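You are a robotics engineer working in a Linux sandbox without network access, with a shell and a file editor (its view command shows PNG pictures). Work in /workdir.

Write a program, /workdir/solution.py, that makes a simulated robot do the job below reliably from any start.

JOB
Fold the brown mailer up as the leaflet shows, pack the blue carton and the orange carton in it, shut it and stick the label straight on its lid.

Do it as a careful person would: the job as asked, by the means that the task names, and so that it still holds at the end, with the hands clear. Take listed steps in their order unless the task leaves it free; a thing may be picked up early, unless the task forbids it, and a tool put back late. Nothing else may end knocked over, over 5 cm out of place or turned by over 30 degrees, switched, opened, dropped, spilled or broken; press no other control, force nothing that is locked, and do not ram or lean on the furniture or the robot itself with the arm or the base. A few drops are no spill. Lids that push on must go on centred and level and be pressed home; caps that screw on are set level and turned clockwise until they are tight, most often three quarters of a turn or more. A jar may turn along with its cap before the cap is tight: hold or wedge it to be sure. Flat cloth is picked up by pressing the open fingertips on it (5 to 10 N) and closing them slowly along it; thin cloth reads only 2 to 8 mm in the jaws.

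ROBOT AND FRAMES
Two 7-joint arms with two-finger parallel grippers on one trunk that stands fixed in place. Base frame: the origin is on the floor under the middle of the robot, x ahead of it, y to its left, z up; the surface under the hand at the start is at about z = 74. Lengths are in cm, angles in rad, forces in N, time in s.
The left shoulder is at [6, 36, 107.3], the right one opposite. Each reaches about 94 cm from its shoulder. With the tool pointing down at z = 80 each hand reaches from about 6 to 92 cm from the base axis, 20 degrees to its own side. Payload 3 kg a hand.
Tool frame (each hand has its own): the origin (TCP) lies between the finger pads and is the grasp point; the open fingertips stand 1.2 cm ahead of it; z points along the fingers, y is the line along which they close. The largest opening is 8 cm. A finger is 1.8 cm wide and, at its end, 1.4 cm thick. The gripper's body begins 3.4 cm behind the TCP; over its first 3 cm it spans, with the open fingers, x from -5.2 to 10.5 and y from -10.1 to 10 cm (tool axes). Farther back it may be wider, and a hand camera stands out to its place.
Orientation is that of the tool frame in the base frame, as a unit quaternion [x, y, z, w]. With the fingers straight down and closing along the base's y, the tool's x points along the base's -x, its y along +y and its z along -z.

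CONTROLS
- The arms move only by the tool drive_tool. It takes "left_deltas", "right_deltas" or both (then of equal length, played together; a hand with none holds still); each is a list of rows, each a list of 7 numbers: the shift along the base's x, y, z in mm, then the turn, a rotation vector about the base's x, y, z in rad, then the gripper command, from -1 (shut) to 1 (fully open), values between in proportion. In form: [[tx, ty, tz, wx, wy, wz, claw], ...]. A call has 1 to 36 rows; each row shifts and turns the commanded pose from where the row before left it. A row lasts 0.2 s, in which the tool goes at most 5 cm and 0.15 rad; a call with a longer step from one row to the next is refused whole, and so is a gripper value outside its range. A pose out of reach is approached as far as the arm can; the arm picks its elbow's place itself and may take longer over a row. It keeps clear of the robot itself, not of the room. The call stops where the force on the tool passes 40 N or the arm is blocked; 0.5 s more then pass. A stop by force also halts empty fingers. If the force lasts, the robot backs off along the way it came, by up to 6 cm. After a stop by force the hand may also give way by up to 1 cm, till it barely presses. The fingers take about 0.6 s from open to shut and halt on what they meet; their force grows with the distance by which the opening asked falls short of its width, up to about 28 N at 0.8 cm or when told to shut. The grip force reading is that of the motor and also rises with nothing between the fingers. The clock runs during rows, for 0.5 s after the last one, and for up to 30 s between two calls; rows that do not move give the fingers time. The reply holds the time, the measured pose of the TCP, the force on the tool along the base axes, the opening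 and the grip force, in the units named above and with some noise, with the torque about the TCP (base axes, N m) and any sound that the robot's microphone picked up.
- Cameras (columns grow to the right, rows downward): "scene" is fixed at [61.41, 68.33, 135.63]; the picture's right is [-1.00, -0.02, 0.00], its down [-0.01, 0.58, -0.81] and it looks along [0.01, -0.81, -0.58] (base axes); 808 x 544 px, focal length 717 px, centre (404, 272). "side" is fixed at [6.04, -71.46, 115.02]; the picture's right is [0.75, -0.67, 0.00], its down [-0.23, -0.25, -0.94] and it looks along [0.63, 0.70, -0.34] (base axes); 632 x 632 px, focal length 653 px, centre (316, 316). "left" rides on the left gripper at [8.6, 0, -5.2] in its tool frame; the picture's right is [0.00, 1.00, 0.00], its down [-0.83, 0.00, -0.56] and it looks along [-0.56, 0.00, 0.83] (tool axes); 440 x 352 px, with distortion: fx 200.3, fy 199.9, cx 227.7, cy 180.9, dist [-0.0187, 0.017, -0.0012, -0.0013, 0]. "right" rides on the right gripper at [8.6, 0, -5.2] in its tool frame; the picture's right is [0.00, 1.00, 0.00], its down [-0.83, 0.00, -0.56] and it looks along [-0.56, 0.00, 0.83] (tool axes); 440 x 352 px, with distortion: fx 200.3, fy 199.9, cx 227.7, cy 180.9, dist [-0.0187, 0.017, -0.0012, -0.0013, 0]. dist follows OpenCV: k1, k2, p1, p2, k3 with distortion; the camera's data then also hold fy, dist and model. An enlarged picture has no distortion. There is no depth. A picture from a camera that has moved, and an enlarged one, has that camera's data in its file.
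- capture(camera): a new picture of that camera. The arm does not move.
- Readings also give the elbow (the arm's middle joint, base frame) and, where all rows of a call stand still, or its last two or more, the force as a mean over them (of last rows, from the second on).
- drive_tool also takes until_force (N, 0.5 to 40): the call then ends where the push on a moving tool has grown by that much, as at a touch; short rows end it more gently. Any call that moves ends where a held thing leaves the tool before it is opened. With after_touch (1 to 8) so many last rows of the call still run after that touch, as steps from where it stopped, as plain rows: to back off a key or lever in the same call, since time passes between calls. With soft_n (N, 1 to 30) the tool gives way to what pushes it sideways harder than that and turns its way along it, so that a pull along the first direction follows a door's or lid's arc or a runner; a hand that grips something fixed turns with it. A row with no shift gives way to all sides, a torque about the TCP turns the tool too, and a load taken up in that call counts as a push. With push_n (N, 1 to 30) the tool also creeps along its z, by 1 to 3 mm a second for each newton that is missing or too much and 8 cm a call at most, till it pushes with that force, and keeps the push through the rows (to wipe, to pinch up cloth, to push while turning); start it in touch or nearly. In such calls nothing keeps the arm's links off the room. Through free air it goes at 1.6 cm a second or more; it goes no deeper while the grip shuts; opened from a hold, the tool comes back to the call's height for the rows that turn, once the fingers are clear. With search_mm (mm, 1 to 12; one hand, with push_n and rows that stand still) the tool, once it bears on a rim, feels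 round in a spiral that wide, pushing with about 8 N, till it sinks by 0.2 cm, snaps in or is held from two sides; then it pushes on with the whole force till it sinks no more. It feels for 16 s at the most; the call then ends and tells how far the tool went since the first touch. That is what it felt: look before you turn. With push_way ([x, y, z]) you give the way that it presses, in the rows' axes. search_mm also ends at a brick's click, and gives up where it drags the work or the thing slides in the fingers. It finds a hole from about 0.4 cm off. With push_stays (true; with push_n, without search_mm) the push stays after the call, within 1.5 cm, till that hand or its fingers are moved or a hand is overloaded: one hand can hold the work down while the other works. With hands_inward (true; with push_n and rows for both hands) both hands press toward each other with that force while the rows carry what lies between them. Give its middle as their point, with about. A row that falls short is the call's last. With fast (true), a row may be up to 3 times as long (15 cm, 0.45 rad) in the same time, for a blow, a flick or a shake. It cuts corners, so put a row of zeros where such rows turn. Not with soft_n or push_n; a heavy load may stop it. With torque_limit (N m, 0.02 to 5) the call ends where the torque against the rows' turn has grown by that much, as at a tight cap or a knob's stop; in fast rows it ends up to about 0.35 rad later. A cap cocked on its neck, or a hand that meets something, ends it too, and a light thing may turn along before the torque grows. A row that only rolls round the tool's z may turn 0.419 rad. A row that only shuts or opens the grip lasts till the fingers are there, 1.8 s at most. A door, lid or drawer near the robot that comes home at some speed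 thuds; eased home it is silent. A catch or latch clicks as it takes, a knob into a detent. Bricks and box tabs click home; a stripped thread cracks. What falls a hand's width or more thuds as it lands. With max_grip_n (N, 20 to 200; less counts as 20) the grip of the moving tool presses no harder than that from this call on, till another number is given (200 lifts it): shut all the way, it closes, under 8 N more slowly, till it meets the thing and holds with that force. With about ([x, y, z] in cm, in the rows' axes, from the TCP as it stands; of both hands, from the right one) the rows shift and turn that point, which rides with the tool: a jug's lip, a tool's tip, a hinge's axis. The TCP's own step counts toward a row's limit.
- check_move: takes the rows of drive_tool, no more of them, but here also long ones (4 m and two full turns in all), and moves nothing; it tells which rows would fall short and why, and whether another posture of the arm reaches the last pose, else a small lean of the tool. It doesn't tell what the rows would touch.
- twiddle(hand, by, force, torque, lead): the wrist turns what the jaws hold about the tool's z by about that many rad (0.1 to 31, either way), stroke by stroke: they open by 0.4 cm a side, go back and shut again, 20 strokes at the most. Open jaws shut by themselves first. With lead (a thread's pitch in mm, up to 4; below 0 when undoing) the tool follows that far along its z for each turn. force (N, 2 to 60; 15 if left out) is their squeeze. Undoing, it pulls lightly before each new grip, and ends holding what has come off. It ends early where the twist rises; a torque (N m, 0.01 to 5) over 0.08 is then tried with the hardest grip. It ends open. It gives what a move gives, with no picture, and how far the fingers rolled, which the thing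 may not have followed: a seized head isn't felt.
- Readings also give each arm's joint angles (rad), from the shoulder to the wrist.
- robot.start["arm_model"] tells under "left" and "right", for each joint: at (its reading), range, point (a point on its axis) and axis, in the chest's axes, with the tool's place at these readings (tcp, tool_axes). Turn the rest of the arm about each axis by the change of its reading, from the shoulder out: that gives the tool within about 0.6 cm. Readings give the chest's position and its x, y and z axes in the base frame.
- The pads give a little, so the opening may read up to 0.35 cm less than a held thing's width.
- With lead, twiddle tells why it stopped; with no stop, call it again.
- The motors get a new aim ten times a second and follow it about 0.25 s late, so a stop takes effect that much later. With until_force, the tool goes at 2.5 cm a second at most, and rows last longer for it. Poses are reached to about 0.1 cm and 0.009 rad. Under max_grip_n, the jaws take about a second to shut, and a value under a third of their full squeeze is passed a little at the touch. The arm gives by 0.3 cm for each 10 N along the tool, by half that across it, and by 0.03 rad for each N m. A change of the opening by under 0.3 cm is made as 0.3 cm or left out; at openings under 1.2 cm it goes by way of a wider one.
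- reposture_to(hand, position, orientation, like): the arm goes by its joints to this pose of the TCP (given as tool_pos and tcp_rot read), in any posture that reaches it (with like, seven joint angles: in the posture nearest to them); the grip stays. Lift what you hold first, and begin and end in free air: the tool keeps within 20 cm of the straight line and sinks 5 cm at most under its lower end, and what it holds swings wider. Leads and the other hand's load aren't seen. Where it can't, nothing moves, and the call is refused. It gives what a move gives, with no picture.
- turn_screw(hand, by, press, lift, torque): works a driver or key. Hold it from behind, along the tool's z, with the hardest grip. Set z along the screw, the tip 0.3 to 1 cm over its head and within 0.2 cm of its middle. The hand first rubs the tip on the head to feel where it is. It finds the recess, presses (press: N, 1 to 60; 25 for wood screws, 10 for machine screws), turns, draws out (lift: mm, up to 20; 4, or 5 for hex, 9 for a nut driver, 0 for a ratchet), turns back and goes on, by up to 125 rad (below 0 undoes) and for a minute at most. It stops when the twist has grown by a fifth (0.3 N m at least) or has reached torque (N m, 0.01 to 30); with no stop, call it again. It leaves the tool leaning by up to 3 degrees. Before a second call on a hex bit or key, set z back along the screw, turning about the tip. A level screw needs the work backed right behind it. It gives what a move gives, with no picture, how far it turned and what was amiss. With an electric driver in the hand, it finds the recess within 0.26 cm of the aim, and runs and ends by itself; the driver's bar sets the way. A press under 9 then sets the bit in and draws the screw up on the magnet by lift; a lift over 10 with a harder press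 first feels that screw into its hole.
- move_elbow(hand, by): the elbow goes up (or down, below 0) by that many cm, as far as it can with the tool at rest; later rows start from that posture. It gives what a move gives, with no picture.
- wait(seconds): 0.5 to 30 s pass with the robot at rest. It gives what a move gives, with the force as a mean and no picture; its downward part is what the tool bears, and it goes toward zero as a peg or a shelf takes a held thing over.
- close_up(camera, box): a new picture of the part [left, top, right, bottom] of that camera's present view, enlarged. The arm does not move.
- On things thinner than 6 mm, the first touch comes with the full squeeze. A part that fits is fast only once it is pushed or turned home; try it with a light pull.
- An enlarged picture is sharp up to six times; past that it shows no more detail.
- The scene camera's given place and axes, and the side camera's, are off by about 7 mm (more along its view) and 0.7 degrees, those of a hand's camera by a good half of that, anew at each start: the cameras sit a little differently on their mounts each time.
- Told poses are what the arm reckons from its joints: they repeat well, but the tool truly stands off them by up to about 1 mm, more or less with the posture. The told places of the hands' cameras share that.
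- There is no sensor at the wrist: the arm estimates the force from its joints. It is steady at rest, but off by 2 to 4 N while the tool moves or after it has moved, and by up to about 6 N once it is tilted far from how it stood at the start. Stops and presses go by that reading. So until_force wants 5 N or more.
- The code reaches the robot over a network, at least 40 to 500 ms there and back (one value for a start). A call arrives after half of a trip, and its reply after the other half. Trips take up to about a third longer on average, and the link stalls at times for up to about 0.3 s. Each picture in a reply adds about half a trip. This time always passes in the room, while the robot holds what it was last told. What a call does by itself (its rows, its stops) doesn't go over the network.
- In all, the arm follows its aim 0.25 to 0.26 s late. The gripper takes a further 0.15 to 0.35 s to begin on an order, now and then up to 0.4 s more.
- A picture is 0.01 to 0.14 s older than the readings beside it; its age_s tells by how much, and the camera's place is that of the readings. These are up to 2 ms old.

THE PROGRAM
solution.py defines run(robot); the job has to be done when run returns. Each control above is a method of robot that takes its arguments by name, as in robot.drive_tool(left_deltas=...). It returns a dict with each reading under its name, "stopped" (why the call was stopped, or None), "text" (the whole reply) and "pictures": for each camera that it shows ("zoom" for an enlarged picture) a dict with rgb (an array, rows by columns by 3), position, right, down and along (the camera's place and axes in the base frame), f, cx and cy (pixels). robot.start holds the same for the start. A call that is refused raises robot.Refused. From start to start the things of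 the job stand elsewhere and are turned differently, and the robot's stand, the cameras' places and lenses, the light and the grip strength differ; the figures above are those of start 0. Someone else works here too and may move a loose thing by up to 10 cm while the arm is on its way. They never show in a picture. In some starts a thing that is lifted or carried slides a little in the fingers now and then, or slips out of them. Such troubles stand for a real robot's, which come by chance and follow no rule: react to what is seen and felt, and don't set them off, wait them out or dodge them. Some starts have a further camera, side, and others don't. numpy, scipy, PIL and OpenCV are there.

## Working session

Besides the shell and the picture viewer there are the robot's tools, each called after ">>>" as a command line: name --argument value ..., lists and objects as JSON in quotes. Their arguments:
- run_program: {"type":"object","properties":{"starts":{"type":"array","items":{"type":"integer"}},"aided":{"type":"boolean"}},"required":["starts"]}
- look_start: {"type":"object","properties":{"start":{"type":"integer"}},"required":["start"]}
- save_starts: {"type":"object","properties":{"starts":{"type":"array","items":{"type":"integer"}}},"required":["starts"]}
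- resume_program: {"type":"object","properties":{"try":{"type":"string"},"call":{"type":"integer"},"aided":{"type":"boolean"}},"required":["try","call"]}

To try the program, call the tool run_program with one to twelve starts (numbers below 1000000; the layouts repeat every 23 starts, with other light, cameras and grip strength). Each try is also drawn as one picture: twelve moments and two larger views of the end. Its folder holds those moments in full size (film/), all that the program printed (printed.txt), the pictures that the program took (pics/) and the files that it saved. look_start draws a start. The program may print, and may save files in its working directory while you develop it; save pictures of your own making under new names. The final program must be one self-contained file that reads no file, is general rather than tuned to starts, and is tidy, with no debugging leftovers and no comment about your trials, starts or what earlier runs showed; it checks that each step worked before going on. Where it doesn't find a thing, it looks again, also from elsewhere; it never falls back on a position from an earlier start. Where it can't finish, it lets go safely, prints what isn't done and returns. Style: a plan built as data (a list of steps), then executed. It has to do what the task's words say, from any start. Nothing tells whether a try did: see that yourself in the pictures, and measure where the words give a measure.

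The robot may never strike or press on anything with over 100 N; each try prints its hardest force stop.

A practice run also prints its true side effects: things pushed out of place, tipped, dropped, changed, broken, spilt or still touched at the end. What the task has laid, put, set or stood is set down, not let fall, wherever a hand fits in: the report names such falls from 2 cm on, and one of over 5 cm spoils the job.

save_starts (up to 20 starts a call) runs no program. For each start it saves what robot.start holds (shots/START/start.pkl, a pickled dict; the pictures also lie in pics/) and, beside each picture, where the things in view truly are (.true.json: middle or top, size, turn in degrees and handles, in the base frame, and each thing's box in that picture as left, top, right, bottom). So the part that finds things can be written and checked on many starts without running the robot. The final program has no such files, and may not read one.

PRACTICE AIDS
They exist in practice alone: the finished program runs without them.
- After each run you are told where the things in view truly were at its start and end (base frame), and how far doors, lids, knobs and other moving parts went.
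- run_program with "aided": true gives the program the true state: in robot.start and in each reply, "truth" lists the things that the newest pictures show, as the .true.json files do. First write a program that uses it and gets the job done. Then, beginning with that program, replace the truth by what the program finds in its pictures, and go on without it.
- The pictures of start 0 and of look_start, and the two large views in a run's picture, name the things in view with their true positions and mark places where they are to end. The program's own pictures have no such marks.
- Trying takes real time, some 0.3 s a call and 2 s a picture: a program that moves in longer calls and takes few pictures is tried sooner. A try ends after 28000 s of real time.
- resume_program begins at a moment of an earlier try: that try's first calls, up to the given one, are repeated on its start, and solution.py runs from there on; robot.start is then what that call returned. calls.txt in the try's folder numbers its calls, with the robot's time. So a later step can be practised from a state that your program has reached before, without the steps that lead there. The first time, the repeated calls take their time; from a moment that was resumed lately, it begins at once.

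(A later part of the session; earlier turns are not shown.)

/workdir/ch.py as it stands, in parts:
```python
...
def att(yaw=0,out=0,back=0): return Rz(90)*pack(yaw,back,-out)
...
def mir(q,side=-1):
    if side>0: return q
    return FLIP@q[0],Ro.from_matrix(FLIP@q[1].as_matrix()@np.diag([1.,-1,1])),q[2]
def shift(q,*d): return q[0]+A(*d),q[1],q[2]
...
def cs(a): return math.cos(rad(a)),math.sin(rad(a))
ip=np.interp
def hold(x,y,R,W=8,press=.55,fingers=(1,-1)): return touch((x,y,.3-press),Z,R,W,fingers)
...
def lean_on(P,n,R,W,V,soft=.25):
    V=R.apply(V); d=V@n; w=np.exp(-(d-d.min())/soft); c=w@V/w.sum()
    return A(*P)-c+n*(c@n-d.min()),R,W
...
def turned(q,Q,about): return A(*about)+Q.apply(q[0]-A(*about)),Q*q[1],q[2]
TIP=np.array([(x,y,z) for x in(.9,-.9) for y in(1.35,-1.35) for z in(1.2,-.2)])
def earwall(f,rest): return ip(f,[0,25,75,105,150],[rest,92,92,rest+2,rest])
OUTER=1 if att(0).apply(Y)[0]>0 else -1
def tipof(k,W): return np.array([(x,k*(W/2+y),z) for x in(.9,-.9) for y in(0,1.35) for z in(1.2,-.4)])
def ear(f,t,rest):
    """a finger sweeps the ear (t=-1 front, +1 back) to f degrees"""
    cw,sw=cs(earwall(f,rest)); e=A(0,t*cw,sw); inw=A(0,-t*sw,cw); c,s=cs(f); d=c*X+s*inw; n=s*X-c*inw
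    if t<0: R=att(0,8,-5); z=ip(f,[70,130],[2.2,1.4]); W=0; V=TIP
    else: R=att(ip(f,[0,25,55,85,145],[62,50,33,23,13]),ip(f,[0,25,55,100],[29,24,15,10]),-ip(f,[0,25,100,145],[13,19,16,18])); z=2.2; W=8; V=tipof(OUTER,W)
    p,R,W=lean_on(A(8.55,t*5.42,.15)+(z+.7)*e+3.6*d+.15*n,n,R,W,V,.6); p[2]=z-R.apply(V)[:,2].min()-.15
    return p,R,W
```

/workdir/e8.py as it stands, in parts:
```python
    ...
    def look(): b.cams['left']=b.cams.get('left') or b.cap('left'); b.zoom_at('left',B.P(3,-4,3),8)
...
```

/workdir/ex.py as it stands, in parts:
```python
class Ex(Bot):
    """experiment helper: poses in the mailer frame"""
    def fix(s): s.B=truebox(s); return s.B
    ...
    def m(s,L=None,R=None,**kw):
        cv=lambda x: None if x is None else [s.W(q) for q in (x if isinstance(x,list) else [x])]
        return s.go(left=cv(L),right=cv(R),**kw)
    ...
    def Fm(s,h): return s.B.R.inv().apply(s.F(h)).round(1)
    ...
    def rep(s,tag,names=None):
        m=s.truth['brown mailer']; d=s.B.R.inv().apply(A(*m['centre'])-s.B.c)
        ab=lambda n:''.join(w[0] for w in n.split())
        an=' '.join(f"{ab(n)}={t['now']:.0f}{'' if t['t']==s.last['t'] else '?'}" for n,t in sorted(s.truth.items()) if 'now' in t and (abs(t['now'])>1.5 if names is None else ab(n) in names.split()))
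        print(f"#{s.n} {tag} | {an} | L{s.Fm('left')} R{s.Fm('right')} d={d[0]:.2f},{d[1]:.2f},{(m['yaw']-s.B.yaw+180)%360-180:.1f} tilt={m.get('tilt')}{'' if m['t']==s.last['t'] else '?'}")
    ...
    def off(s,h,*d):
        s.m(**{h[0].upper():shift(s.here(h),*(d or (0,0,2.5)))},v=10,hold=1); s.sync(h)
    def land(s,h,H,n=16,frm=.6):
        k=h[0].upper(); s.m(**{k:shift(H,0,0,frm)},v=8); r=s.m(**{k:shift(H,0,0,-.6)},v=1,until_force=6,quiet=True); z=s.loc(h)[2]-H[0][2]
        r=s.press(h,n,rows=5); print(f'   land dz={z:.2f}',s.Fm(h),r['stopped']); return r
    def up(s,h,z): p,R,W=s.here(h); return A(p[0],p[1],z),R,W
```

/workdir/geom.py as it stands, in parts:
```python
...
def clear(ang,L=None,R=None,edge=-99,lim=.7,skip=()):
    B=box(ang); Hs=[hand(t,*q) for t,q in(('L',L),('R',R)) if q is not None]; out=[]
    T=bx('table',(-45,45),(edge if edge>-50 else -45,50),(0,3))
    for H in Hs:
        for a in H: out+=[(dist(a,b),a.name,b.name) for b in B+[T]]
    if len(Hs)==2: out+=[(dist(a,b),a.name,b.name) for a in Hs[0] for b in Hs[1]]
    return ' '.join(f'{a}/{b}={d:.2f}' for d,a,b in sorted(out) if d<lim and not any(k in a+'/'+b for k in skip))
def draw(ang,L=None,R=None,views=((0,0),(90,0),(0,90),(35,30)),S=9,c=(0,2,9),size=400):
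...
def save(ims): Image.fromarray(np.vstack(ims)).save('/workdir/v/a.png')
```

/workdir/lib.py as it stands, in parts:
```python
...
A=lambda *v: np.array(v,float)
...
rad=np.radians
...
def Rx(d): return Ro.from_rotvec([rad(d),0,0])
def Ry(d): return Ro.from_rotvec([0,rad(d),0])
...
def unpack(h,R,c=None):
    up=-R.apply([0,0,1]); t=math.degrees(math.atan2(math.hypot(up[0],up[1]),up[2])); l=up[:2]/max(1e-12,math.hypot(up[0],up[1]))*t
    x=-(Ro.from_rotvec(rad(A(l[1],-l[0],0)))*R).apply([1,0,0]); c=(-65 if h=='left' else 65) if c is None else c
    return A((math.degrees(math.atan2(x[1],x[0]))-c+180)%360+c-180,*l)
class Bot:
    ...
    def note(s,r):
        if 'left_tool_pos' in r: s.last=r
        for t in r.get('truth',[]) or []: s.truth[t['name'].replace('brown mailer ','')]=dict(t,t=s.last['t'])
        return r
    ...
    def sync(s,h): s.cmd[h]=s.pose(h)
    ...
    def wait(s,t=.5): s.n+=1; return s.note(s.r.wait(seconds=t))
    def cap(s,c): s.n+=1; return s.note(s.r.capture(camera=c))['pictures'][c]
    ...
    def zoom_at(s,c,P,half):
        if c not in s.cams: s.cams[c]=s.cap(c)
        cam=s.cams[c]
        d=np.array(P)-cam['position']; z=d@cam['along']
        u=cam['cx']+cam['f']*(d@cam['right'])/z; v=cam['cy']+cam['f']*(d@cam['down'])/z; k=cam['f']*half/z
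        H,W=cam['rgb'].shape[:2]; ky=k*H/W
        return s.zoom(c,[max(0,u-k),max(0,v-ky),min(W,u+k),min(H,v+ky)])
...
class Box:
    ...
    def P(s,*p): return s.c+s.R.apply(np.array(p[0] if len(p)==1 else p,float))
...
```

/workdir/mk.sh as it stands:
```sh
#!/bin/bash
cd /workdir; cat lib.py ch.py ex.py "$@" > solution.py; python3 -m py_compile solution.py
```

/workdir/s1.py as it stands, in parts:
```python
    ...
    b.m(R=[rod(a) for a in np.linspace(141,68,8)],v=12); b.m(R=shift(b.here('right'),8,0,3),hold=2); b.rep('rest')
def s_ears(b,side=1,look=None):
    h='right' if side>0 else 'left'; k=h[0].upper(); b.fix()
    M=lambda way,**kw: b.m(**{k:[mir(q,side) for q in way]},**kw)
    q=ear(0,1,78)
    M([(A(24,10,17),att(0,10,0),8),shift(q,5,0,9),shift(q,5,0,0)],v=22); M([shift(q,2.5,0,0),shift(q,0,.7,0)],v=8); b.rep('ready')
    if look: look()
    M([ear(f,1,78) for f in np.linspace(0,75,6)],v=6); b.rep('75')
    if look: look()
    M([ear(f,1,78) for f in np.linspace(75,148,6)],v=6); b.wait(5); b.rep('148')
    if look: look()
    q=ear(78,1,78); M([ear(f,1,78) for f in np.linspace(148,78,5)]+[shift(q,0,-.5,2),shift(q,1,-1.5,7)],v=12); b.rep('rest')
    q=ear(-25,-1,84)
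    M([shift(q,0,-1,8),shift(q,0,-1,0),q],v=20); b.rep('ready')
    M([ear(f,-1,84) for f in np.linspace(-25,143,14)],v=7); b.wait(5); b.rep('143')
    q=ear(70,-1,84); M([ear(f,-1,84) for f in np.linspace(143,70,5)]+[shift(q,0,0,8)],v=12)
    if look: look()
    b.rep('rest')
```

>>> resume_program --try "040_start2" --call 42 --aided true

```text
start 2: the program ran to its end; ended at 175 s after 26 calls; force stops 1, the hardest at 40 N; side effects: pk mailer left back ear is still touched; pk mailer right inner is still touched; picture: runs/042_start2/film.png
truly, at the start (base frame, cm): brown mailer middle [58.9, -1.4, 74.1], turned -84.0 degrees; blue carton middle [77.7, -18.1, 75.1], turned 65.0 degrees; brown mailer inside top [59.3, -1.3, 74.3], turned -84.0 degrees; orange carton middle [58.6, -36.2, 75.1], turned 85.0 degrees; label middle [63.8, 31.1, 81.5], turned -115.0 degrees; brown mailer right front ear middle [52.2, -13.0, 74.1], turned to -0.0 degrees (shut 90.0, open 0.0); brown mailer right inner wall middle [60.7, -18.7, 74.1], turned to 0.0 degrees (shut 90.0, open 0.0); brown mailer right wall top middle [60.4, -15.8, 74.1], turned to 0.0 degrees (shut 90.0, open 0.0); brown mailer right outer wall middle [60.1, -12.8, 74.1], turned to -0.0 degrees (shut 90.0, open 0.0); label feeder middle [67.9, 29.1, 77.7], turned -115.0 degrees; brown mailer front wall middle [50.9, -2.2, 74.1], turned to 0.0 degrees (shut 90.0, open 0.0); brown mailer right back ear middle [67.9, -11.3, 74.1], turned to 0.0 degrees (shut 90.0, open 0.0); brown mailer left inner wall middle [57.0, 15.9, 74.1], turned to 0.0 degrees (shut 90.0, open 0.0); brown mailer back wall middle [66.9, -0.5, 74.1], turned to -0.0 degrees (shut 90.0, open 0.0);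 brown mailer left wall top middle [57.3, 13.0, 74.1], turned to 0.0 degrees (shut 90.0, open 0.0); brown mailer left back ear middle [65.6, 10.3, 74.1], turned to 0.0 degrees (shut 90.0, open 0.0)
truly, at the end (base frame, cm): brown mailer middle [49.5, 0.0, 74.1], turned -85.0 degrees; blue carton middle [77.7, -18.1, 75.1], turned 65.0 degrees; brown mailer inside top [49.9, 0.0, 74.3], turned -85.0 degrees; orange carton middle [58.6, -36.2, 75.1], turned 85.0 degrees; label middle [63.8, 31.1, 81.5], turned -115.0 degrees; brown mailer right inner wall middle [50.9, -17.4, 74.1], turned to 0.1 degrees (shut 90.0, open 0.0); brown mailer right wall top middle [50.6, -14.5, 74.1], turned to -0.1 degrees (shut 90.0, open 0.0); brown mailer left back ear middle [52.3, 8.2, 77.0], turned to 101.9 degrees (shut 90.0, open 0.0); brown mailer right outer wall middle [50.4, -11.5, 74.1], turned to -0.0 degrees (shut 90.0, open 0.0); brown mailer back wall middle [55.2, 0.4, 76.8], turned to 82.3 degrees (shut 90.0, open 0.0); brown mailer front wall middle [43.9, -0.5, 76.8], turned to 84.5 degrees (shut 90.0, open 0.0); brown mailer left outer wall middle [48.6, 11.4, 74.2], turned to 0.0 degrees (shut 90.0, open 0.0); brown mailer left front ear middle [42.7, 10.3, 76.6], turned to -7.5 degrees (shut 90.0, open 0.0); brown mailer right front ear middle [46.6, -10.0, 76.8], turned to 58.1 degrees (shut 90.0, open 0.0); brown mailer left wall top middle [48.3, 14.4, 74.2], turned to -0.1 degrees (shut 90.0, open 0.0); brown mailer right back ear middle [53.6, -8.5, 77.0], turned to 83.8 degrees (shut 90.0, open 0.0)
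truly, parts that move: brown mailer right front ear turns from 90 (shut) to 0 (open) degrees: -0 at the start, -7.4 to 76.7 on the way, 58.1 at the end; brown mailer right inner wall turns from 90 (shut) to 0 (open) degrees: 0 at the start, 0 to 0.2 on the way, 0.1 at the end; brown mailer right wall top turns from 90 (shut) to 0 (open) degrees: 0 at the start, -0.1 to 0.2 on the way, -0.1 at the end; brown mailer right outer wall turns from 90 (shut) to 0 (open) degrees: -0 at the start, -0 to 1 on the way, -0 at the end; brown mailer front wall turns from 90 (shut) to 0 (open) degrees: 0 at the start, 0 to 89.6 on the way, 84.5 at the end; brown mailer right back ear turns from 90 (shut) to 0 (open) degrees: 0 at the start, -1.4 to 144 on the way, 83.8 at the end; brown mailer left inner wall turns from 90 (shut) to 0 (open) degrees: 0 at the start, 0 to 1.4 on the way, 1.3 at the end; brown mailer back wall turns from 90 (shut) to 0 (open) degrees: -0 at the start, -0 to 88.6 on the way, 82.3 at the end
#1 start | bw=78 fw=84 lfe=-7 rlw=11 | L[-1.9 -2.6 16.2] R[-1.9  0.3  0.6] d=0.00,0.00,0.0 tilt=0
#3 ready | bw=78? fw=84? lfe=-7 rfe=-7 rlw=11 | L[-1.4 -2.6 16. ] R[ 1.6 -0.5  1.7] d=0.00,0.00,0.0 tilt=0
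#5 75 | bw=89 fw=84 lfe=-7 rbe=75 rfe=-7 rlw=11? | L[-1.3 -2.1 16.3] R[ 3.  -0.5  0.5] d=0.00,0.00,0.0 tilt=0
#8 148 | bw=72 fw=84 lfe=-7 rbe=144 rfe=-7 rlw=11? | L[-1.5 -2.  16. ] R[ 1.1 -0.4  0.2] d=0.00,0.00,0.0 tilt=0
#10 rest | bw=72? fw=84 lfe=-7 rbe=84 rfe=-7 rlw=11 | L[-1.5 -1.7 15.5] R[ 0.  -1.7 -0.9] d=0.00,0.00,0.0 tilt=0
#11 ready | bw=72? fw=84 lfe=-7 rbe=84 rfe=-7 rlw=11? | L[-0.8 -2.3 16. ] R[-0.  -1.2  0. ] d=0.00,0.00,0.0 tilt=0
  STOP 142.2 stopped in row 14 (left hand): the force on the tool passed its limit at 40 N (the readings are from after the stop); the commanded pose is now the measured one []
#13 143 | bw=72? fw=88 lfe=-8 rbe=84 rfe=76 rlw=11? | L[-2.2  0.1  2.2] R[ 0.9 -0.4 -0.3] d=-2.16,0.53,-2.0 tilt=0
#15 rest | bw=72? fw=88? lfe=-8 rbe=84 rfe=58 rlw=10 | L[-2.1  0.9  2. ] R[0.5 0.2 0.7] d=-2.16,0.53,-1.0 tilt=0
   land dz=0.06 [-1.4 -2.5 14.6] None
#22 ready | bw=71 fw=88? lfe=-8 rbe=84? rfe=58 rlw=10? | L[-1.1  1.3  0. ] R[-1.6 -2.5 16. ] d=0.00,0.00,0.0 tilt=0
#24 75 | bw=87 fw=84 lbe=74 lfe=-8 rbe=84? rfe=58 rlw=10? | L[-0.8  2.7  0.7] R[-1.4 -2.5 16. ] d=0.00,0.00,0.0 tilt=0
  STOP 174.6 None ['left hand out of reach, approached as far as the arm can: row 4 (row 4: the arm would meet the other arm; short by 1.0 cm and 0.035 rad)']
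```

```bash
cd /workdir; ls runs/042_start2/film; python3 - <<'E'
from PIL import Image
im=Image.open('runs/042_start2/film.png'); print(im.size)
E
```

```text
00_110s.png
01_111s.png
02_111s.png
03_117s.png
04_127s.png
05_136s.png
06_136s.png
07_148s.png
08_157s.png
09_168s.png
10_168s.png
11_175s.png
(1280, 1000)
```

View /workdir/runs/042_start2/film.png

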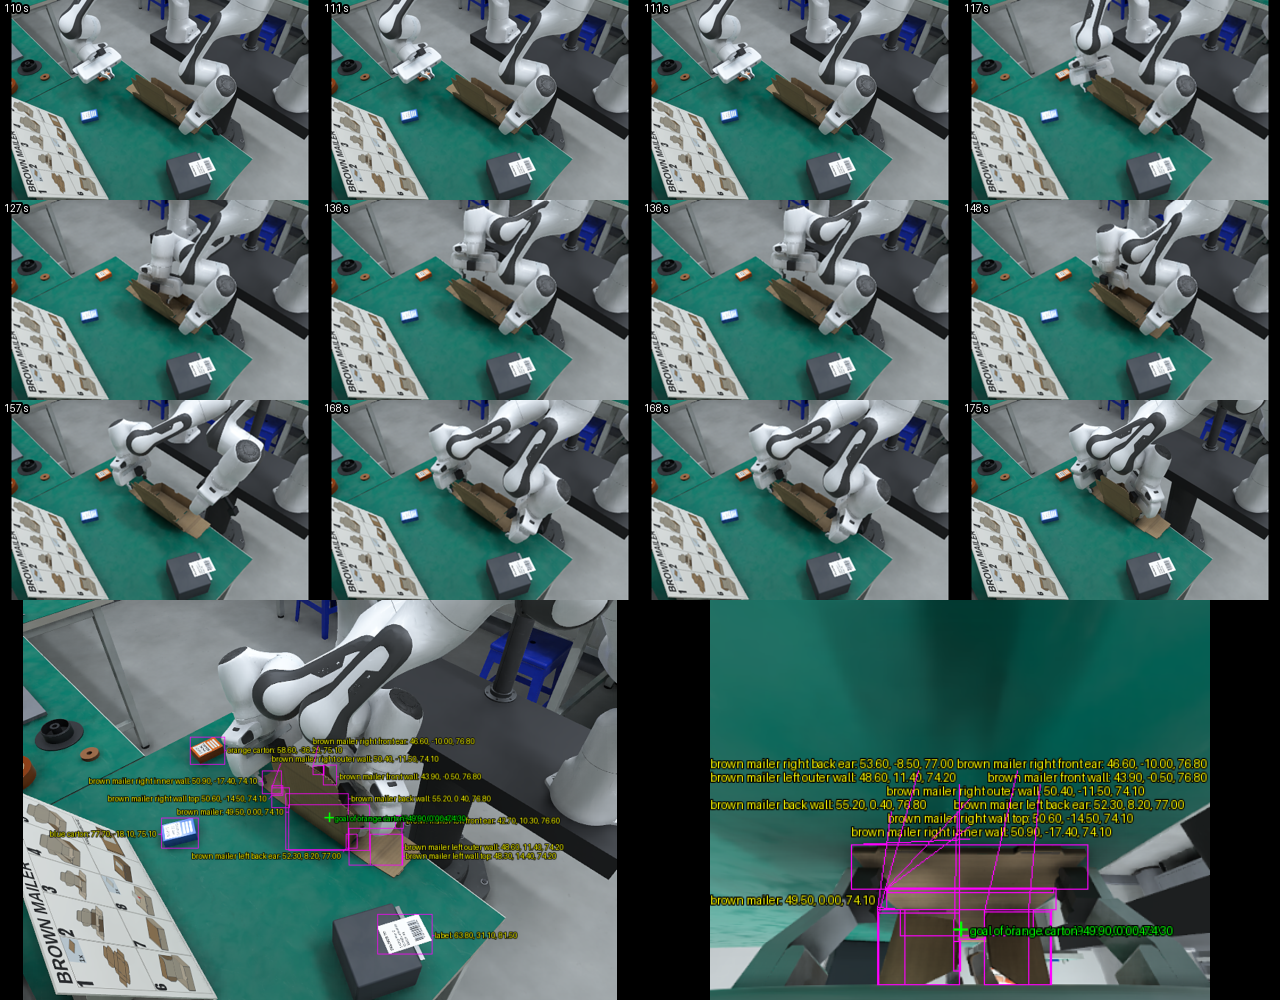

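```bash
cd /workdir; sed -n 43,70p runs/042_start2/calls.txt | tr '\n' ';'; cat > e21.py <<'E'
def run(robot):
    b=Ex(robot); b.B=Box((49.2,-2.2),-84); b.cap('side'); b.fix(); log=[]
    for f0 in range(-25,143,21):
        r=b.m(R=[ear(f,-1,84) for f in np.linspace(f0,f0+21,3)[1:]],v=7); print(f0+21,b.Fm('left'),b.Fm('right'),b.last['left_elbow'],b.last['right_elbow'],b.last['left_moment'])
        log.append([b.last[h+'_joint angles'] for h in('left','right')])
        if r['stopped']: break
    pickle.dump(log,open('log.pkl','wb'))
E
./mk.sh s1.py e21.py
```

```text
43 111.2 s capture;44 117.4 s drive_tool;45 119.0 s drive_tool;46 119.4 s close_up;47 122.5 s drive_tool;48 122.8 s close_up;49 127.3 s drive_tool;50 133.1 s wait;51 133.5 s close_up;52 136.3 s drive_tool;53 138.6 s drive_tool;54 142.2 s drive_tool;55 148.0 s wait;56 150.7 s drive_tool;57 151.0 s close_up;58 152.6 s drive_tool;59 157.2 s drive_tool;60 158.3 s drive_tool;61 160.1 s drive_tool;62 161.9 s drive_tool;63 167.5 s drive_tool;64 169.2 s drive_tool;65 169.5 s close_up;66 172.5 s drive_tool;67 172.8 s close_up;68 174.6 s drive_tool;
```

>>> resume_program --try "042_start2" --call 53 --aided true

```text
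start 2: the program ran to its end; ended at 149 s after 9 calls; force stops 0; side effects: pk mailer right front ear is still touched; pk mailer left inner is still touched; picture: runs/043_start2/film.png
truly, at the start (base frame, cm): brown mailer middle [58.9, -1.4, 74.1], turned -84.0 degrees; blue carton middle [77.7, -18.1, 75.1], turned 65.0 degrees; brown mailer inside top [59.3, -1.3, 74.3], turned -84.0 degrees; orange carton middle [58.6, -36.2, 75.1], turned 85.0 degrees; label middle [63.8, 31.1, 81.5], turned -115.0 degrees; brown mailer right front ear middle [52.2, -13.0, 74.1], turned to -0.0 degrees (shut 90.0, open 0.0); brown mailer right inner wall middle [60.7, -18.7, 74.1], turned to 0.0 degrees (shut 90.0, open 0.0); brown mailer right wall top middle [60.4, -15.8, 74.1], turned to 0.0 degrees (shut 90.0, open 0.0); brown mailer right outer wall middle [60.1, -12.8, 74.1], turned to -0.0 degrees (shut 90.0, open 0.0); label feeder middle [67.9, 29.1, 77.7], turned -115.0 degrees; brown mailer front wall middle [50.9, -2.2, 74.1], turned to 0.0 degrees (shut 90.0, open 0.0); brown mailer right back ear middle [67.9, -11.3, 74.1], turned to 0.0 degrees (shut 90.0, open 0.0); brown mailer left inner wall middle [57.0, 15.9, 74.1], turned to 0.0 degrees (shut 90.0, open 0.0); brown mailer back wall middle [66.9, -0.5, 74.1], turned to -0.0 degrees (shut 90.0, open 0.0); brown mailer left wall top middle [57.3, 13.0, 74.1], turned to 0.0 degrees (shut 90.0, open 0.0); brown mailer left back ear middle [65.6, 10.3, 74.1], turned to 0.0 degrees (shut 90.0, open 0.0)
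truly, at the end (base frame, cm): brown mailer middle [49.5, -2.0, 74.2], turned -83.0 degrees; blue carton middle [77.7, -18.1, 75.1], turned 65.0 degrees; brown mailer inside top [49.9, -1.9, 74.3], turned -83.0 degrees; orange carton middle [58.6, -36.2, 75.1], turned 85.0 degrees; label middle [63.8, 31.1, 81.5], turned -115.0 degrees; brown mailer right front ear middle [45.7, -9.0, 76.9], turned to 147.8 degrees (shut 90.0, open 0.0); brown mailer left inner wall middle [47.3, 15.3, 74.1], turned to 0.5 degrees (shut 90.0, open 0.0); brown mailer left wall top middle [47.7, 12.4, 74.1], turned to -0.5 degrees (shut 90.0, open 0.0); brown mailer left outer wall middle [48.1, 9.5, 74.1], turned to -0.0 degrees (shut 90.0, open 0.0); brown mailer right outer wall middle [51.0, -13.4, 74.2], turned to 0.7 degrees (shut 90.0, open 0.0); brown mailer right back ear middle [54.6, -10.1, 77.3], turned to 84.1 degrees (shut 90.0, open 0.0); brown mailer left back ear middle [54.3, 9.6, 76.5], turned to -1.2 degrees (shut 90.0, open 0.0); brown mailer front wall middle [43.6, -2.7, 76.7], turned to 77.1 degrees (shut 90.0, open 0.0); brown mailer right wall top middle [51.4, -16.3, 74.2], turned to 0.0 degrees (shut 90.0, open 0.0); brown mailer left front ear middle [41.9, 8.0, 76.5], turned to -7.4 degrees (shut 90.0, open 0.0); brown mailer right inner wall middle [51.7, -19.2, 74.3], turned to -0.0 degrees (shut 90.0, open 0.0)
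truly, parts that move: brown mailer right front ear turns from 90 (shut) to 0 (open) degrees: -0 at the start, -7.4 to 147.8 on the way, 147.8 at the end; brown mailer right inner wall turns from 90 (shut) to 0 (open) degrees: 0 at the start, 0 to 0 on the way, -0 at the end; brown mailer right wall top turns from 90 (shut) to 0 (open) degrees: 0 at the start, -0.1 to 0 on the way, 0 at the end; brown mailer right outer wall turns from 90 (shut) to 0 (open) degrees: -0 at the start, -0 to 1 on the way, 0.7 at the end; brown mailer front wall turns from 90 (shut) to 0 (open) degrees: 0 at the start, 0 to 92.7 on the way, 77.1 at the end; brown mailer right back ear turns from 90 (shut) to 0 (open) degrees: 0 at the start, -1.4 to 144 on the way, 84.1 at the end; brown mailer left inner wall turns from 90 (shut) to 0 (open) degrees: 0 at the start, 0 to 0.6 on the way, 0.5 at the end; brown mailer back wall turns from 90 (shut) to 0 (open) degrees: -0 at the start, -0 to 88.6 on the way, 71.7 at the end
-4 [-1.6 -2.2 16.2] [-0.4 -1.7  1.2] [23.68, 22.99, 131.4] [-0.81, -4.6, 113.31] [0.17, 0.26, -0.2]
17 [-0.8 -1.8 15.6] [-0.3 -2.5  0.3] [23.68, 22.99, 131.4] [0.9, -4.18, 112.6] [0.15, 0.27, -0.19]
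38 [-0.9 -1.7 16. ] [ 0.2 -2.8 -0.1] [23.68, 22.99, 131.4] [2.3, -3.99, 112.38] [0.17, 0.25, -0.08]
59 [-0.8 -1.4 15.7] [ 2.1 -2.4  0.2] [23.68, 22.99, 131.4] [2.99, -3.9, 112.3] [0.16, 0.27, -0.07]
80 [-0.6 -1.1 15.4] [ 2.4 -1.   1.2] [23.68, 22.99, 131.4] [3.31, -3.81, 111.8] [0.17, 0.27, -0.07]
101 [-2.2 -0.8 14.2] [10.5 -2.4  7.1] [23.81, 22.99, 131.38] [3.4, -3.8, 111.8] [0.09, 0.31, 0.08]
122 [-3.2 -1.2 16.5] [ 1.5 -0.4  1.9] [23.81, 22.99, 131.38] [2.98, -3.8, 111.7] [0.14, 0.28, 0.05]
143 [-2.8 -0.9 16.2] [3.  0.2 0.9] [23.81, 22.99, 131.38] [1.89, -3.89, 111.48] [0.13, 0.26, 0.07]
```

```bash
cd /workdir
python3 - <<'E'
s=open('ch.py').read()
s=s.replace("if t<0: R=att(0,8,-5); z=ip(f,[70,130],[2.2,1.4]); W=0; V=TIP","if t<0: R=att(0,17,-3); z=ip(f,[30,105,150],[1.7,2.6,2.2]); W=0; V=TIP")
s=s.replace("[rest,92,92,rest+2,rest]","[rest,90,88,rest+2,rest]")
s+='''
INNER=-OUTER
def dirx(a): c,s=cs(a); return A(c,0,s)
def padof(k,W): return np.array([(x,k*(W/2+y),z) for x in(.9,-.9) for y in(0,.7) for z in(1.2,-.6)])
def flap(tau):
    """point of the second top crease when the inner wall points at tau degrees"""
    al=min(tau,90); return A(8.87,0,.15)+5.2*dirx(al)+.76*dirx((al+tau)/2)
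def lift(tau,y=-1.):
    R=att(0,ip(tau,[0,65,110],[42,22,15]),0); n=dirx(tau-90)
    return lean_on(flap(tau)+ip(tau,[0,90],[3.7,3.9])*dirx(tau)+.15*n+y*Y,n,R,4.5,padof(OUTER,4.5),.3)
def roll(tau,y=-1.):
    R=att(0,ip(tau,[60,110,190,250],[32,15,12,0]),0); n=dirx(tau-90); W=3.
    for i in range(4):
        p,R,W=lean_on(flap(tau)+3.8*dirx(tau)+.15*n+y*Y,n,R,W,tipof(INNER,W),.4)
        gap=(p+R.apply(padof(OUTER,W)))[:,0].min()-9.1; W=max(W-gap,3. if tau<200 else 1.1)
    return lean_on(flap(tau)+3.8*dirx(tau)+.15*n+y*Y,n,R,W,tipof(INNER,W),.4)
def grip(x,out,W,a=88): c,s=cs(a); return A(x,-5.42-4*c,.15+4*s),Rx(90-a)*att(90,out,0),W
'''
open('ch.py','w').write(s)
E
cat > t1.py <<'E'
exec(open('lib.py').read()); exec(open('ch.py').read()); from geom import clear,draw,save
L=mir(grip(6,18,.3)); sk=('Ltip+/fw','Ltip-/fw','Lshin+/fw','Lshin-/fw','Lroot+/fw','Lroot-/fw'); B=dict(fw=88,bw=80,rlw=11,rfe=90,rbe=88,lfe=90,lbe=88); ims=[]
def ang(t): al=min(t,90); return dict(B,row=al,rwt=(t-al)/2,riw=(t-al)/2)
for t in (0,20,45,70,90,120): print(t,lift(t)[0],clear(ang(t),L,lift(t),-8,skip=sk,lim=1.0))
for t in (60,90,120,150,180,200,220,240,255,270): print(t,roll(t)[0],round(roll(t)[2],2),clear(ang(t),L,roll(t),-8,skip=sk,lim=1.0))
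save([draw(ang(0),L,lift(0)),draw(ang(180),L,roll(180)),draw(ang(240),L,roll(240))])
E
python3 t1.py
```

```text
0 [16.38 -1.    1.06] Rtip-/table=-1.49 Rbody/table=-1.48 Rshin-/table=-0.97 Rroot-/table=-0.37 Rshin-/riw=-0.00 Rtip-/riw=-0.00 Rroot-/riw=0.28 Lshin+/lfe=0.79 Lroot+/lfe=0.88
20 [15.87 -1.    4.16] Rtip-/riw=0.00 Rroot-/riw=0.31 Rshin-/riw=0.41 Lshin+/lfe=0.79 Lroot+/lfe=0.88 Rbody/riw=0.93
45 [13.78 -1.    7.65] Rtip-/riw=0.00 Rshin-/riw=0.67 Rroot-/riw=0.74 Lshin+/lfe=0.79 Lroot+/lfe=0.88
70 [10.42 -1.   10.47] Rtip-/riw=0.00 Rshin-/riw=0.74 Lshin+/lfe=0.79 Lroot+/lfe=0.88
90 [ 7.25 -1.   11.64] Rtip-/riw=-0.00 Lshin+/lfe=0.79 Lroot+/lfe=0.88
120 [ 4.96 -1.   11.33] Rtip-/riw=-0.00 Lshin+/lfe=0.79 Lroot+/lfe=0.88
60 [16.56 -1.    7.39] 3.0 Rshin+/riw=-0.33 Rtip+/riw=0.00 Lshin+/lfe=0.79 Lroot+/lfe=0.88
90 [12.11 -1.    9.71] 3.0 Rtip+/riw=-0.00 Rshin+/riw=0.47 Lshin+/lfe=0.79 Lroot+/lfe=0.88
120 [ 9.96 -1.    9.9 ] 3.0 Rtip+/riw=-0.00 Lshin+/lfe=0.79 Lroot+/lfe=0.88
150 [ 8.02 -1.    8.71] 3.0 Rtip+/riw=0.00 Lshin+/lfe=0.79 Lroot+/lfe=0.88
180 [ 7.29 -1.    6.75] 4.24 Rtip+/riw=0.00 Rtip-/row=0.08 Rtip-/rwt=0.22 Rtip-/rfe=0.46 Rtip-/riw=0.79 Lshin+/lfe=0.79 Lroot+/lfe=0.88
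200 [ 7.15 -1.    5.48] 4.39 Rtip+/riw=-0.00 Rtip-/row=0.08 Rtip-/rwt=0.37 Rtip-/rfe=0.40 Lshin+/lfe=0.79 Rtip-/riw=0.86 Lroot+/lfe=0.88 Rtip-/rbe=0.95
220 [ 7.27 -1.    4.34] 3.94 Rtip+/riw=0.00 Rtip-/row=0.08 Rtip-/rfe=0.40 Rtip-/rwt=0.56 Lshin+/lfe=0.79 Rtip-/rbe=0.81 Lblk/Rbody=0.83 Lroot+/lfe=0.88 Rshin-/row=0.96
240 [ 7.61 -1.    3.34] 3.07 Rtip+/riw=0.00 Rtip-/row=0.08 Rtip-/rfe=0.40 Lblk/Rbody=0.56 Rtip-/rbe=0.71 Lshin+/lfe=0.79 Rshin-/row=0.84 Rbody/rwt=0.87 Lroot+/lfe=0.88 Rbody/riw=0.90
255 [ 7.99 -1.    2.64] 2.21 Rtip+/riw=0.00 Rtip-/row=0.08 Rtip-/rfe=0.40 Rbody/rwt=0.44 Lblk/Rbody=0.45 Rbody/riw=0.57 Rbody/row=0.71 Rtip-/rbe=0.71 Rshin-/row=0.78 Lshin+/lfe=0.79 Lroot+/lfe=0.88 Rshin-/rbe=0.93
270 [ 8.53 -1.    1.95] 1.14 Rbody/rwt=-0.15 Rtip+/riw=0.00 Rbody/row=0.02 Rbody/riw=0.02 Rtip-/row=0.08 Rtip-/rfe=0.40 Rtip+/rfe=0.44 Rtip+/base=0.45 Rtip-/base=0.45 Rbody/rfe=0.50 Lblk/Rbody=0.61 Rshin+/riw=0.70 Rtip+/rbe=0.71 Rtip-/rbe=0.71 Rtip+/table=0.75 Rtip-/table=0.75 Rtip+/row=0.76 Rshin-/row=0.78 Lshin+/lfe=0.79 Rtip-/riw=0.84 Lroot+/lfe=0.88 Rshin-/rbe=0.93
```

View /workdir/v/a.png

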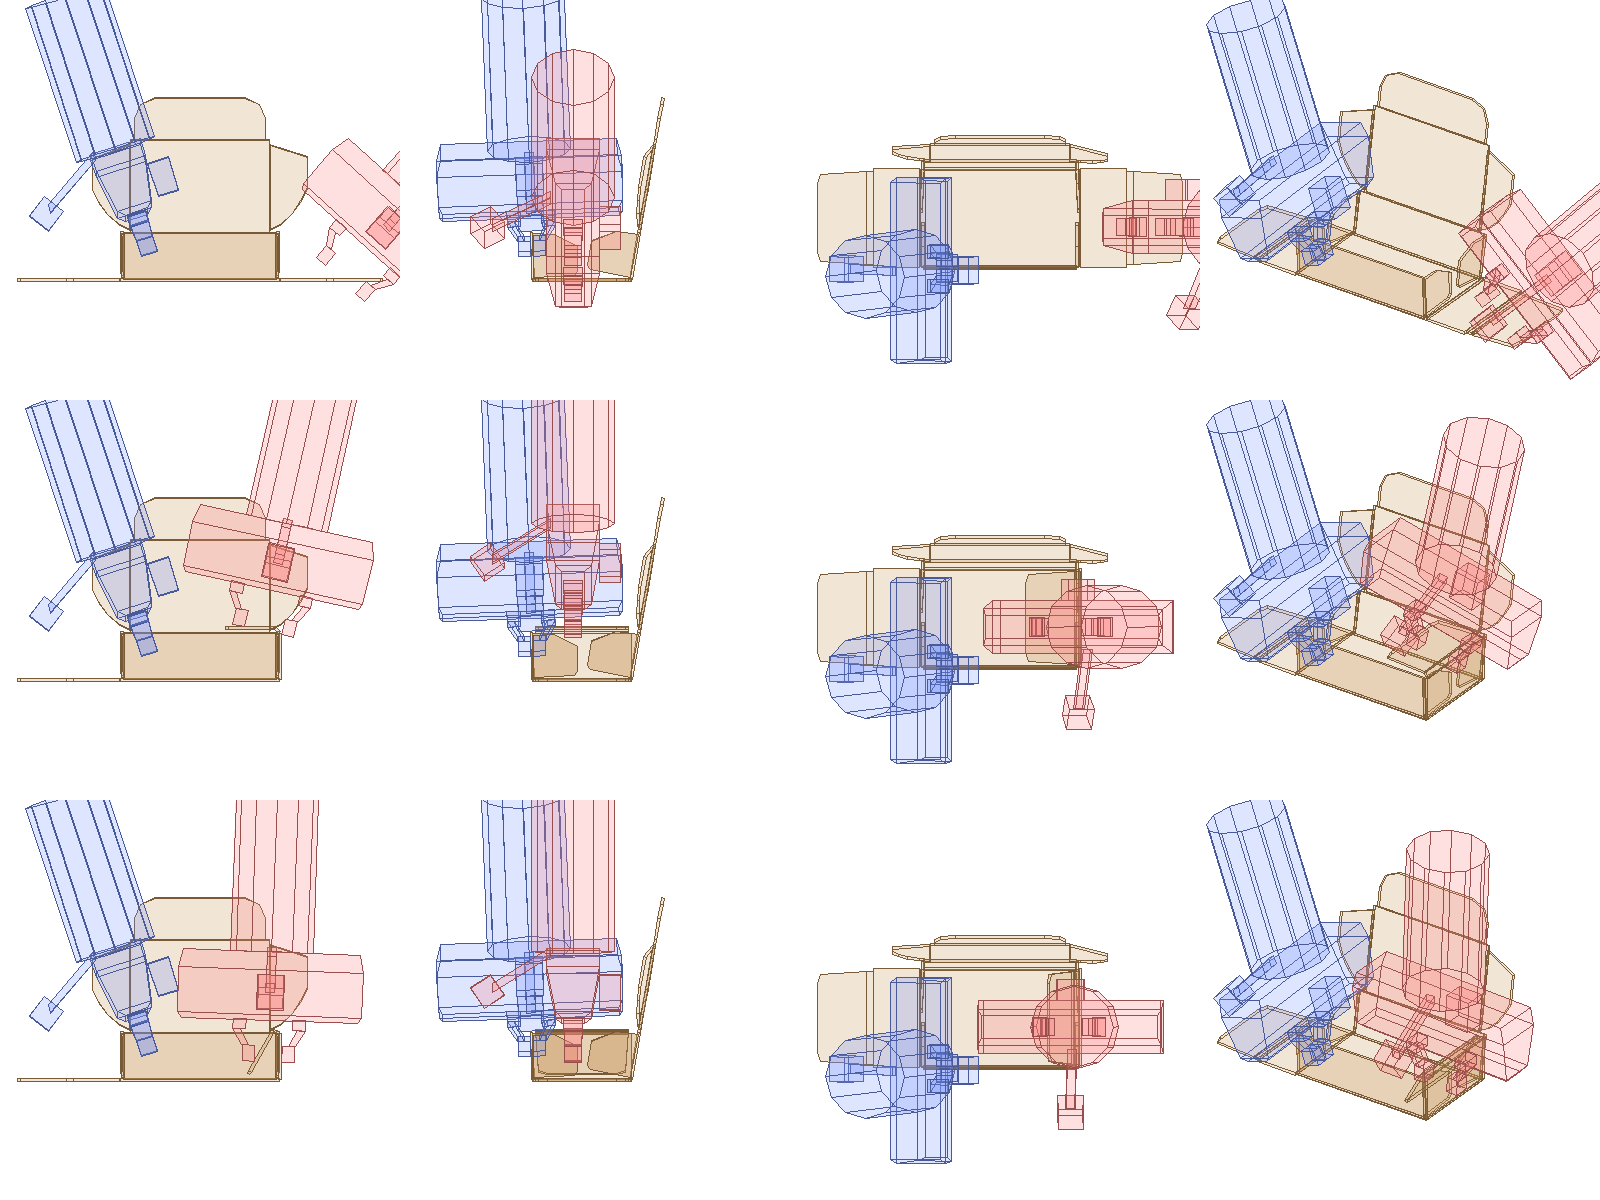

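```bash
cd /workdir; python3 - <<'E'
s=open('ch.py').read()
s=s.replace("def roll(tau,y=-1.):","def roll(tau,y=-.4):").replace("flap(tau)+3.8*dirx(tau)","flap(tau)+ip(tau,[220,260],[3.8,3.05])*dirx(tau)").replace("def lift(tau,y=-1.):","def lift(tau,y=-.6):")
open('ch.py','w').write(s)
s=open('ex.py').read()
s+='''    def post(s,h,q):
        p,R,W=s.W(q); k=1 if h=='right' else -1; az=math.atan2(p[1]+36*k,p[0]-6); yaw=unpack(h,R)[0]
        like=[az,.2,0,1.95,0,1.0,az-rad(yaw)]; t=s.last['t']
        r=s.note(s.r.reposture_to(hand=h,position=list(map(float,p)),orientation=list(map(float,R.as_quat())),like=like)); s.n+=1; s.sync(h); s.yaw[h]=yaw
        print(f"   post {r['t']-t:.1f}s",A(*like),A(*r[h+'_joint angles']),r[h+'_elbow'],r['stopped'])
'''
open('ex.py','w').write(s)
s=open('s1.py').read()
s=s[:s.index('def s_ears')]+'''def s_bear(b,side=1,look=lambda:0):
    h='right' if side>0 else 'left'; k=h[0].upper(); b.fix()
    M=lambda way,**kw: b.m(**{k:[mir(q,side) for q in way]},**kw)
    q=ear(0,1,78)
    M([(A(24,10,17),att(0,10,0),8),shift(q,5,0,9),shift(q,5,0,0)],v=22); M([shift(q,2.5,0,0),shift(q,0,.7,0)],v=8)
    M([ear(f,1,78) for f in np.linspace(0,150,12)],v=6); b.wait(5); look(); b.rep('over')
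    q=ear(78,1,78); M([ear(f,1,78) for f in np.linspace(150,78,5)]+[shift(q,0,-.5,2),shift(q,1,-1.5,7)],v=12); b.rep('rest')
def s_fear(b,side=1,look=lambda:0,go=True):
    h='right' if side>0 else 'left'; k=h[0].upper(); b.fix()
    M=lambda way,**kw: b.m(**{k:[mir(q,side) for q in way]},**kw)
    q=ear(-25,-1,84)
    M([shift(q,0,-1,8),shift(q,0,-1,0),q] if go else [q],v=20)
    for f0,f1 in((-25,70),(70,85),(85,100),(100,145)): M([ear(f,-1,84) for f in np.linspace(f0,f1,2+(f1-f0)//12)],v=7); b.rep(f1)
    b.wait(5); look(); b.rep('over')
    q=ear(70,-1,84); M([ear(f,-1,84) for f in np.linspace(145,70,5)]+[shift(q,0,0,8)],v=12); b.rep('rest')
def s_side(b,side=1,look=lambda:0):
    h,o=('right','left')[::side]; k,j=h[0].upper(),o[0].upper(); b.fix()
    M=lambda way=None,hw=None,**kw: b.m(**{k:way and [mir(q,side) for q in way],j:hw and [mir(q,-side) for q in hw]},**kw)
    piv=20 if side>0 else 9; rho=14 if side>0 else 18
    T=lambda q,a: turned(q,Ry(-a),(-piv,0,0)); TH=lambda q,a: turned(q,Ry(a),(piv,0,0))
    g=grip(6,22,3); q=T(lift(0),rho)
    M([shift(q,4,0,6),shift(q,4,0,6),shift(q,4,0,-.5)],[shift(g,2,0,9),shift(g,0,0,5),g],v=20)
    M(hw=[(g[0],g[1],0)],hold=1); g=g[:2]+(0,); b.rep('pinched')
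    M(hw=[TH(g,a) for a in np.linspace(0,rho,4)[1:]],v=8,hold=2); look(); b.rep('rolled')
    M([shift(q,0,0,-.5),q],v=8); b.rep('hooked')
    S=np.linspace(0,1,8)[1:]; M([T(lift(55*s),rho*(1-s)) for s in S],[TH(g,rho*(1-s)) for s in S],v=6); look(); b.rep('flat')
    M([lift(t) for t in np.linspace(55,120,7)],v=8); b.wait(3); look(); b.rep('120')
    M([lift(t) for t in np.linspace(120,45,5)]+[shift(lift(45),3,0,0),shift(roll(45),3,0,0)],v=12); look(); b.rep('rest')
    for t0,t1 in((45,90),(90,150),(150,200),(200,240),(240,262)):
        M([roll(t) for t in np.linspace(t0,t1,7)],v=5); look(); b.rep(t1); print('    ',b.last[h+'_grip_width'],b.last[h+'_grasp_force'],b.last.get('sound'))
    q=roll(270); r=M([(A(8.5,q[0][1],2.7),q[1],0)],v=3,hold=2); print(r['text'][-500:]); look(); b.rep('shut')
    M([(A(8.5,q[0][1],2.7),q[1],3)],hold=3); M([(A(8.5,q[0][1],10),q[1],3)]); look(); b.rep('done')
'''
open('s1.py','w').write(s)
E
cat > e20.py <<'E'
def run(robot):
    b=Ex(robot); b.cap('side'); b.fix(); b.rep('start')
    s_fear(b,1,go=False)
    H=hold(16.5,0,att(90,20,0),press=0); b.off('left'); b.m(L=shift(b.up('left',16),-3,0,0),v=20); b.post('right',shift(H,2,0,10)); b.m(R=shift(H,0,0,2),v=20); b.land('right',H)
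    b.post('left',mir((A(24,10,17),att(0,10,0),8)))
    s_bear(b,-1); s_fear(b,-1)
    b.off('right'); b.m(L=(A(-22,-5,22),att(0),8),R=(A(22,-5,22),att(0),8)); b.cap('side'); b.cap('scene'); b.rep('ears')
    s_side(b,1,lambda:b.zoom_at('scene',b.B.P(8,0,5),14))
E
./mk.sh s1.py e20.py
```

```text
(no output)
```

>>> resume_program --try "042_start2" --call 53 --aided true

```text
start 2: the program ran to its end; ended at 213 s after 30 calls; force stops 0; side effects: none; picture: runs/044_start2/film.png
truly, at the start (base frame, cm): brown mailer middle [58.9, -1.4, 74.1], turned -84.0 degrees; blue carton middle [77.7, -18.1, 75.1], turned 65.0 degrees; brown mailer inside top [59.3, -1.3, 74.3], turned -84.0 degrees; orange carton middle [58.6, -36.2, 75.1], turned 85.0 degrees; label middle [63.8, 31.1, 81.5], turned -115.0 degrees; brown mailer right front ear middle [52.2, -13.0, 74.1], turned to -0.0 degrees (shut 90.0, open 0.0); brown mailer right inner wall middle [60.7, -18.7, 74.1], turned to 0.0 degrees (shut 90.0, open 0.0); brown mailer right wall top middle [60.4, -15.8, 74.1], turned to 0.0 degrees (shut 90.0, open 0.0); brown mailer right outer wall middle [60.1, -12.8, 74.1], turned to -0.0 degrees (shut 90.0, open 0.0); label feeder middle [67.9, 29.1, 77.7], turned -115.0 degrees; brown mailer front wall middle [50.9, -2.2, 74.1], turned to 0.0 degrees (shut 90.0, open 0.0); brown mailer right back ear middle [67.9, -11.3, 74.1], turned to 0.0 degrees (shut 90.0, open 0.0); brown mailer left inner wall middle [57.0, 15.9, 74.1], turned to 0.0 degrees (shut 90.0, open 0.0); brown mailer back wall middle [66.9, -0.5, 74.1], turned to -0.0 degrees (shut 90.0, open 0.0); brown mailer left wall top middle [57.3, 13.0, 74.1], turned to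 0.0 degrees (shut 90.0, open 0.0); brown mailer left back ear middle [65.6, 10.3, 74.1], turned to 0.0 degrees (shut 90.0, open 0.0)
truly, at the end (base frame, cm): brown mailer middle [49.5, -2.2, 74.2], turned -83.0 degrees; blue carton middle [77.7, -18.1, 75.1], turned 65.0 degrees; brown mailer inside top [49.9, -2.1, 74.3], turned -83.0 degrees; orange carton middle [58.6, -36.2, 75.1], turned 85.0 degrees; label middle [63.8, 31.1, 81.5], turned -115.0 degrees; brown mailer right inner wall middle [51.5, -19.5, 74.2], turned to 0.4 degrees (shut 90.0, open 0.0); brown mailer right wall top middle [51.1, -16.6, 74.2], turned to -0.4 degrees (shut 90.0, open 0.0); brown mailer right front ear middle [47.0, -11.1, 77.0], turned to 86.8 degrees (shut 90.0, open 0.0); brown mailer right outer wall middle [50.8, -13.6, 74.2], turned to 0.0 degrees (shut 90.0, open 0.0); brown mailer left front ear middle [45.0, 6.1, 77.0], turned to 84.8 degrees (shut 90.0, open 0.0); brown mailer right lid wing middle [59.0, -10.7, 84.3], turned to 10.5 degrees (shut 90.0, open 0.0); brown mailer right back ear middle [54.5, -10.4, 77.3], turned to 84.0 degrees (shut 90.0, open 0.0); brown mailer left lid wing middle [57.2, 8.4, 84.2], turned to -1.1 degrees (shut 90.0, open 0.0); brown mailer left wall top middle [47.8, 12.2, 74.2], turned to -0.5 degrees (shut 90.0, open 0.0); brown mailer left back ear middle [52.5, 6.9, 77.3], turned to 85.7 degrees (shut 90.0, open 0.0); brown mailer left inner wall middle [47.5, 15.1, 74.2], turned to 0.4 degrees (shut 90.0, open 0.0)
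truly, parts that move: brown mailer right front ear turns from 90 (shut) to 0 (open) degrees: -0 at the start, -7.4 to 149.6 on the way, 86.8 at the end; brown mailer right inner wall turns from 90 (shut) to 0 (open) degrees: 0 at the start, 0 to 0.5 on the way, 0.4 at the end; brown mailer right wall top turns from 90 (shut) to 0 (open) degrees: 0 at the start, -0.5 to 0 on the way, -0.4 at the end; brown mailer right outer wall turns from 90 (shut) to 0 (open) degrees: -0 at the start, -0 to 1.5 on the way, 0 at the end; brown mailer front wall turns from 90 (shut) to 0 (open) degrees: 0 at the start, 0 to 92.4 on the way, 84.5 at the end; brown mailer right back ear turns from 90 (shut) to 0 (open) degrees: 0 at the start, 0 to 84.1 on the way, 84 at the end; brown mailer left inner wall turns from 90 (shut) to 0 (open) degrees: 0 at the start, 0 to 0.6 on the way, 0.4 at the end; brown mailer back wall turns from 90 (shut) to 0 (open) degrees: -0 at the start, -0 to 71.7 on the way, 70.6 at the end
#1 start | fw=84 lfe=-7 rbe=84 rfe=-7 | L[-0.8 -2.3 16. ] R[-0.  -1.2  0. ] d=0.00,0.00,0.0 tilt=0
#3 70 | fw=91 lfe=-7 rbe=84 rfe=63 | L[-1.1 -1.4 15.5] R[ 2.1 -0.9 -0.2] d=0.02,0.20,1.0 tilt=1
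#4 85 | fw=90 lfe=-7 rbe=84 rfe=82 | L[-1.1 -1.3 15.2] R[ 3.  -1.3  0.4] d=0.02,0.20,1.0 tilt=1
#5 100 | fw=90 lfe=-7 rbe=84 rfe=98 | L[-1.5 -1.5 15.6] R[ 3.2 -3.1  0.1] d=0.02,0.20,1.0 tilt=2
#6 145 | fw=84 lfe=-7 rbe=84 rfe=150 | L[-1.2 -1.9 16. ] R[1.  0.4 1.3] d=0.02,0.20,1.0 tilt=0
#7 over | fw=83 lfe=-7 rbe=84 rfe=149 | L[-1.2 -1.5 15.6] R[0.9 0.5 1.4] d=0.02,0.20,1.0 tilt=0
#8 rest | fw=83? lfe=-7 rbe=84 rfe=87 rlw=11 | L[-1.2 -1.3 15.3] R[ 1.2 -0.7 -0.7] d=0.02,0.20,1.0 tilt=0
   post 5.8s [ 0.34  0.2   0.    1.95  0.    1.   -1.34] [-0.13  0.21  0.42  2.48  0.59  0.48 -1.92] [20.29, -34.6, 136.61] None
   land dz=0.04 [-0.8 -2.9 14.4] None
   post 3.5s [-0.26  0.2   0.    1.95  0.    1.   -0.36] [0.22 0.16 0.01 2.34 0.29 0.6  0.1 ] [18.9, 32.99, 137.18] None
#20 over | bw=71 fw=79 lbe=147 lfe=-7 rbe=84 rfe=87 rlw=10? | L[-0.6  0.6  1. ] R[-0.9 -3.2 15.1] d=0.00,0.00,0.0 tilt=0
#21 rest | bw=71? fw=79 lbe=86 lfe=-7 rbe=84 rfe=87 rlw=10? | L[0.2 0.9 1.8] R[-0.7 -3.  13.9] d=0.00,0.00,0.0 tilt=0
#23 70 | bw=71? fw=92 lbe=86 lfe=65 rbe=84 rfe=87 rlw=10? | L[-1.6  1.1  0.3] R[-2.2 -3.1 14.9] d=0.01,0.10,0.0 tilt=1
#24 85 | bw=71? fw=91 lbe=86 lfe=83 rbe=84 rfe=87 rlw=10? | L[-1.2  0.1 -0.2] R[-0.9 -3.3 15.2] d=0.01,0.10,0.0 tilt=1
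#25 100 | bw=71? fw=91 lbe=86 lfe=97 rbe=84 rfe=87 rlw=10? | L[-2.   0.3  0. ] R[-1.2 -3.4 15.1] d=0.01,0.10,0.0 tilt=2
#26 145 | bw=71? fw=85 lbe=86 lfe=145 rbe=84 rfe=87 rlw=10? | L[-1.1  0.9  0.2] R[-2.1 -3.1 15. ] d=0.01,0.10,0.0 tilt=0
#27 over | bw=71? fw=84 lbe=86 lfe=145 rbe=84 rfe=87 rlw=10? | L[-0.8  0.9  0.3] R[-1.5 -3.4 15.3] d=0.01,0.10,0.0 tilt=0
#28 rest | bw=71? fw=84? lbe=86 lfe=85 rbe=84 rfe=87 rlw=10? | L[-1.  -0.5 -0.1] R[-1.4 -3.1 15. ] d=0.01,0.10,0.0 tilt=0
  STOP 212.9 None ['left hand out of reach, approached as far as the arm can: row 5 (row 5: joint 5, 6 at its end (1 is at the shoulder); short by 1.1 cm and 0.017 rad)']
```

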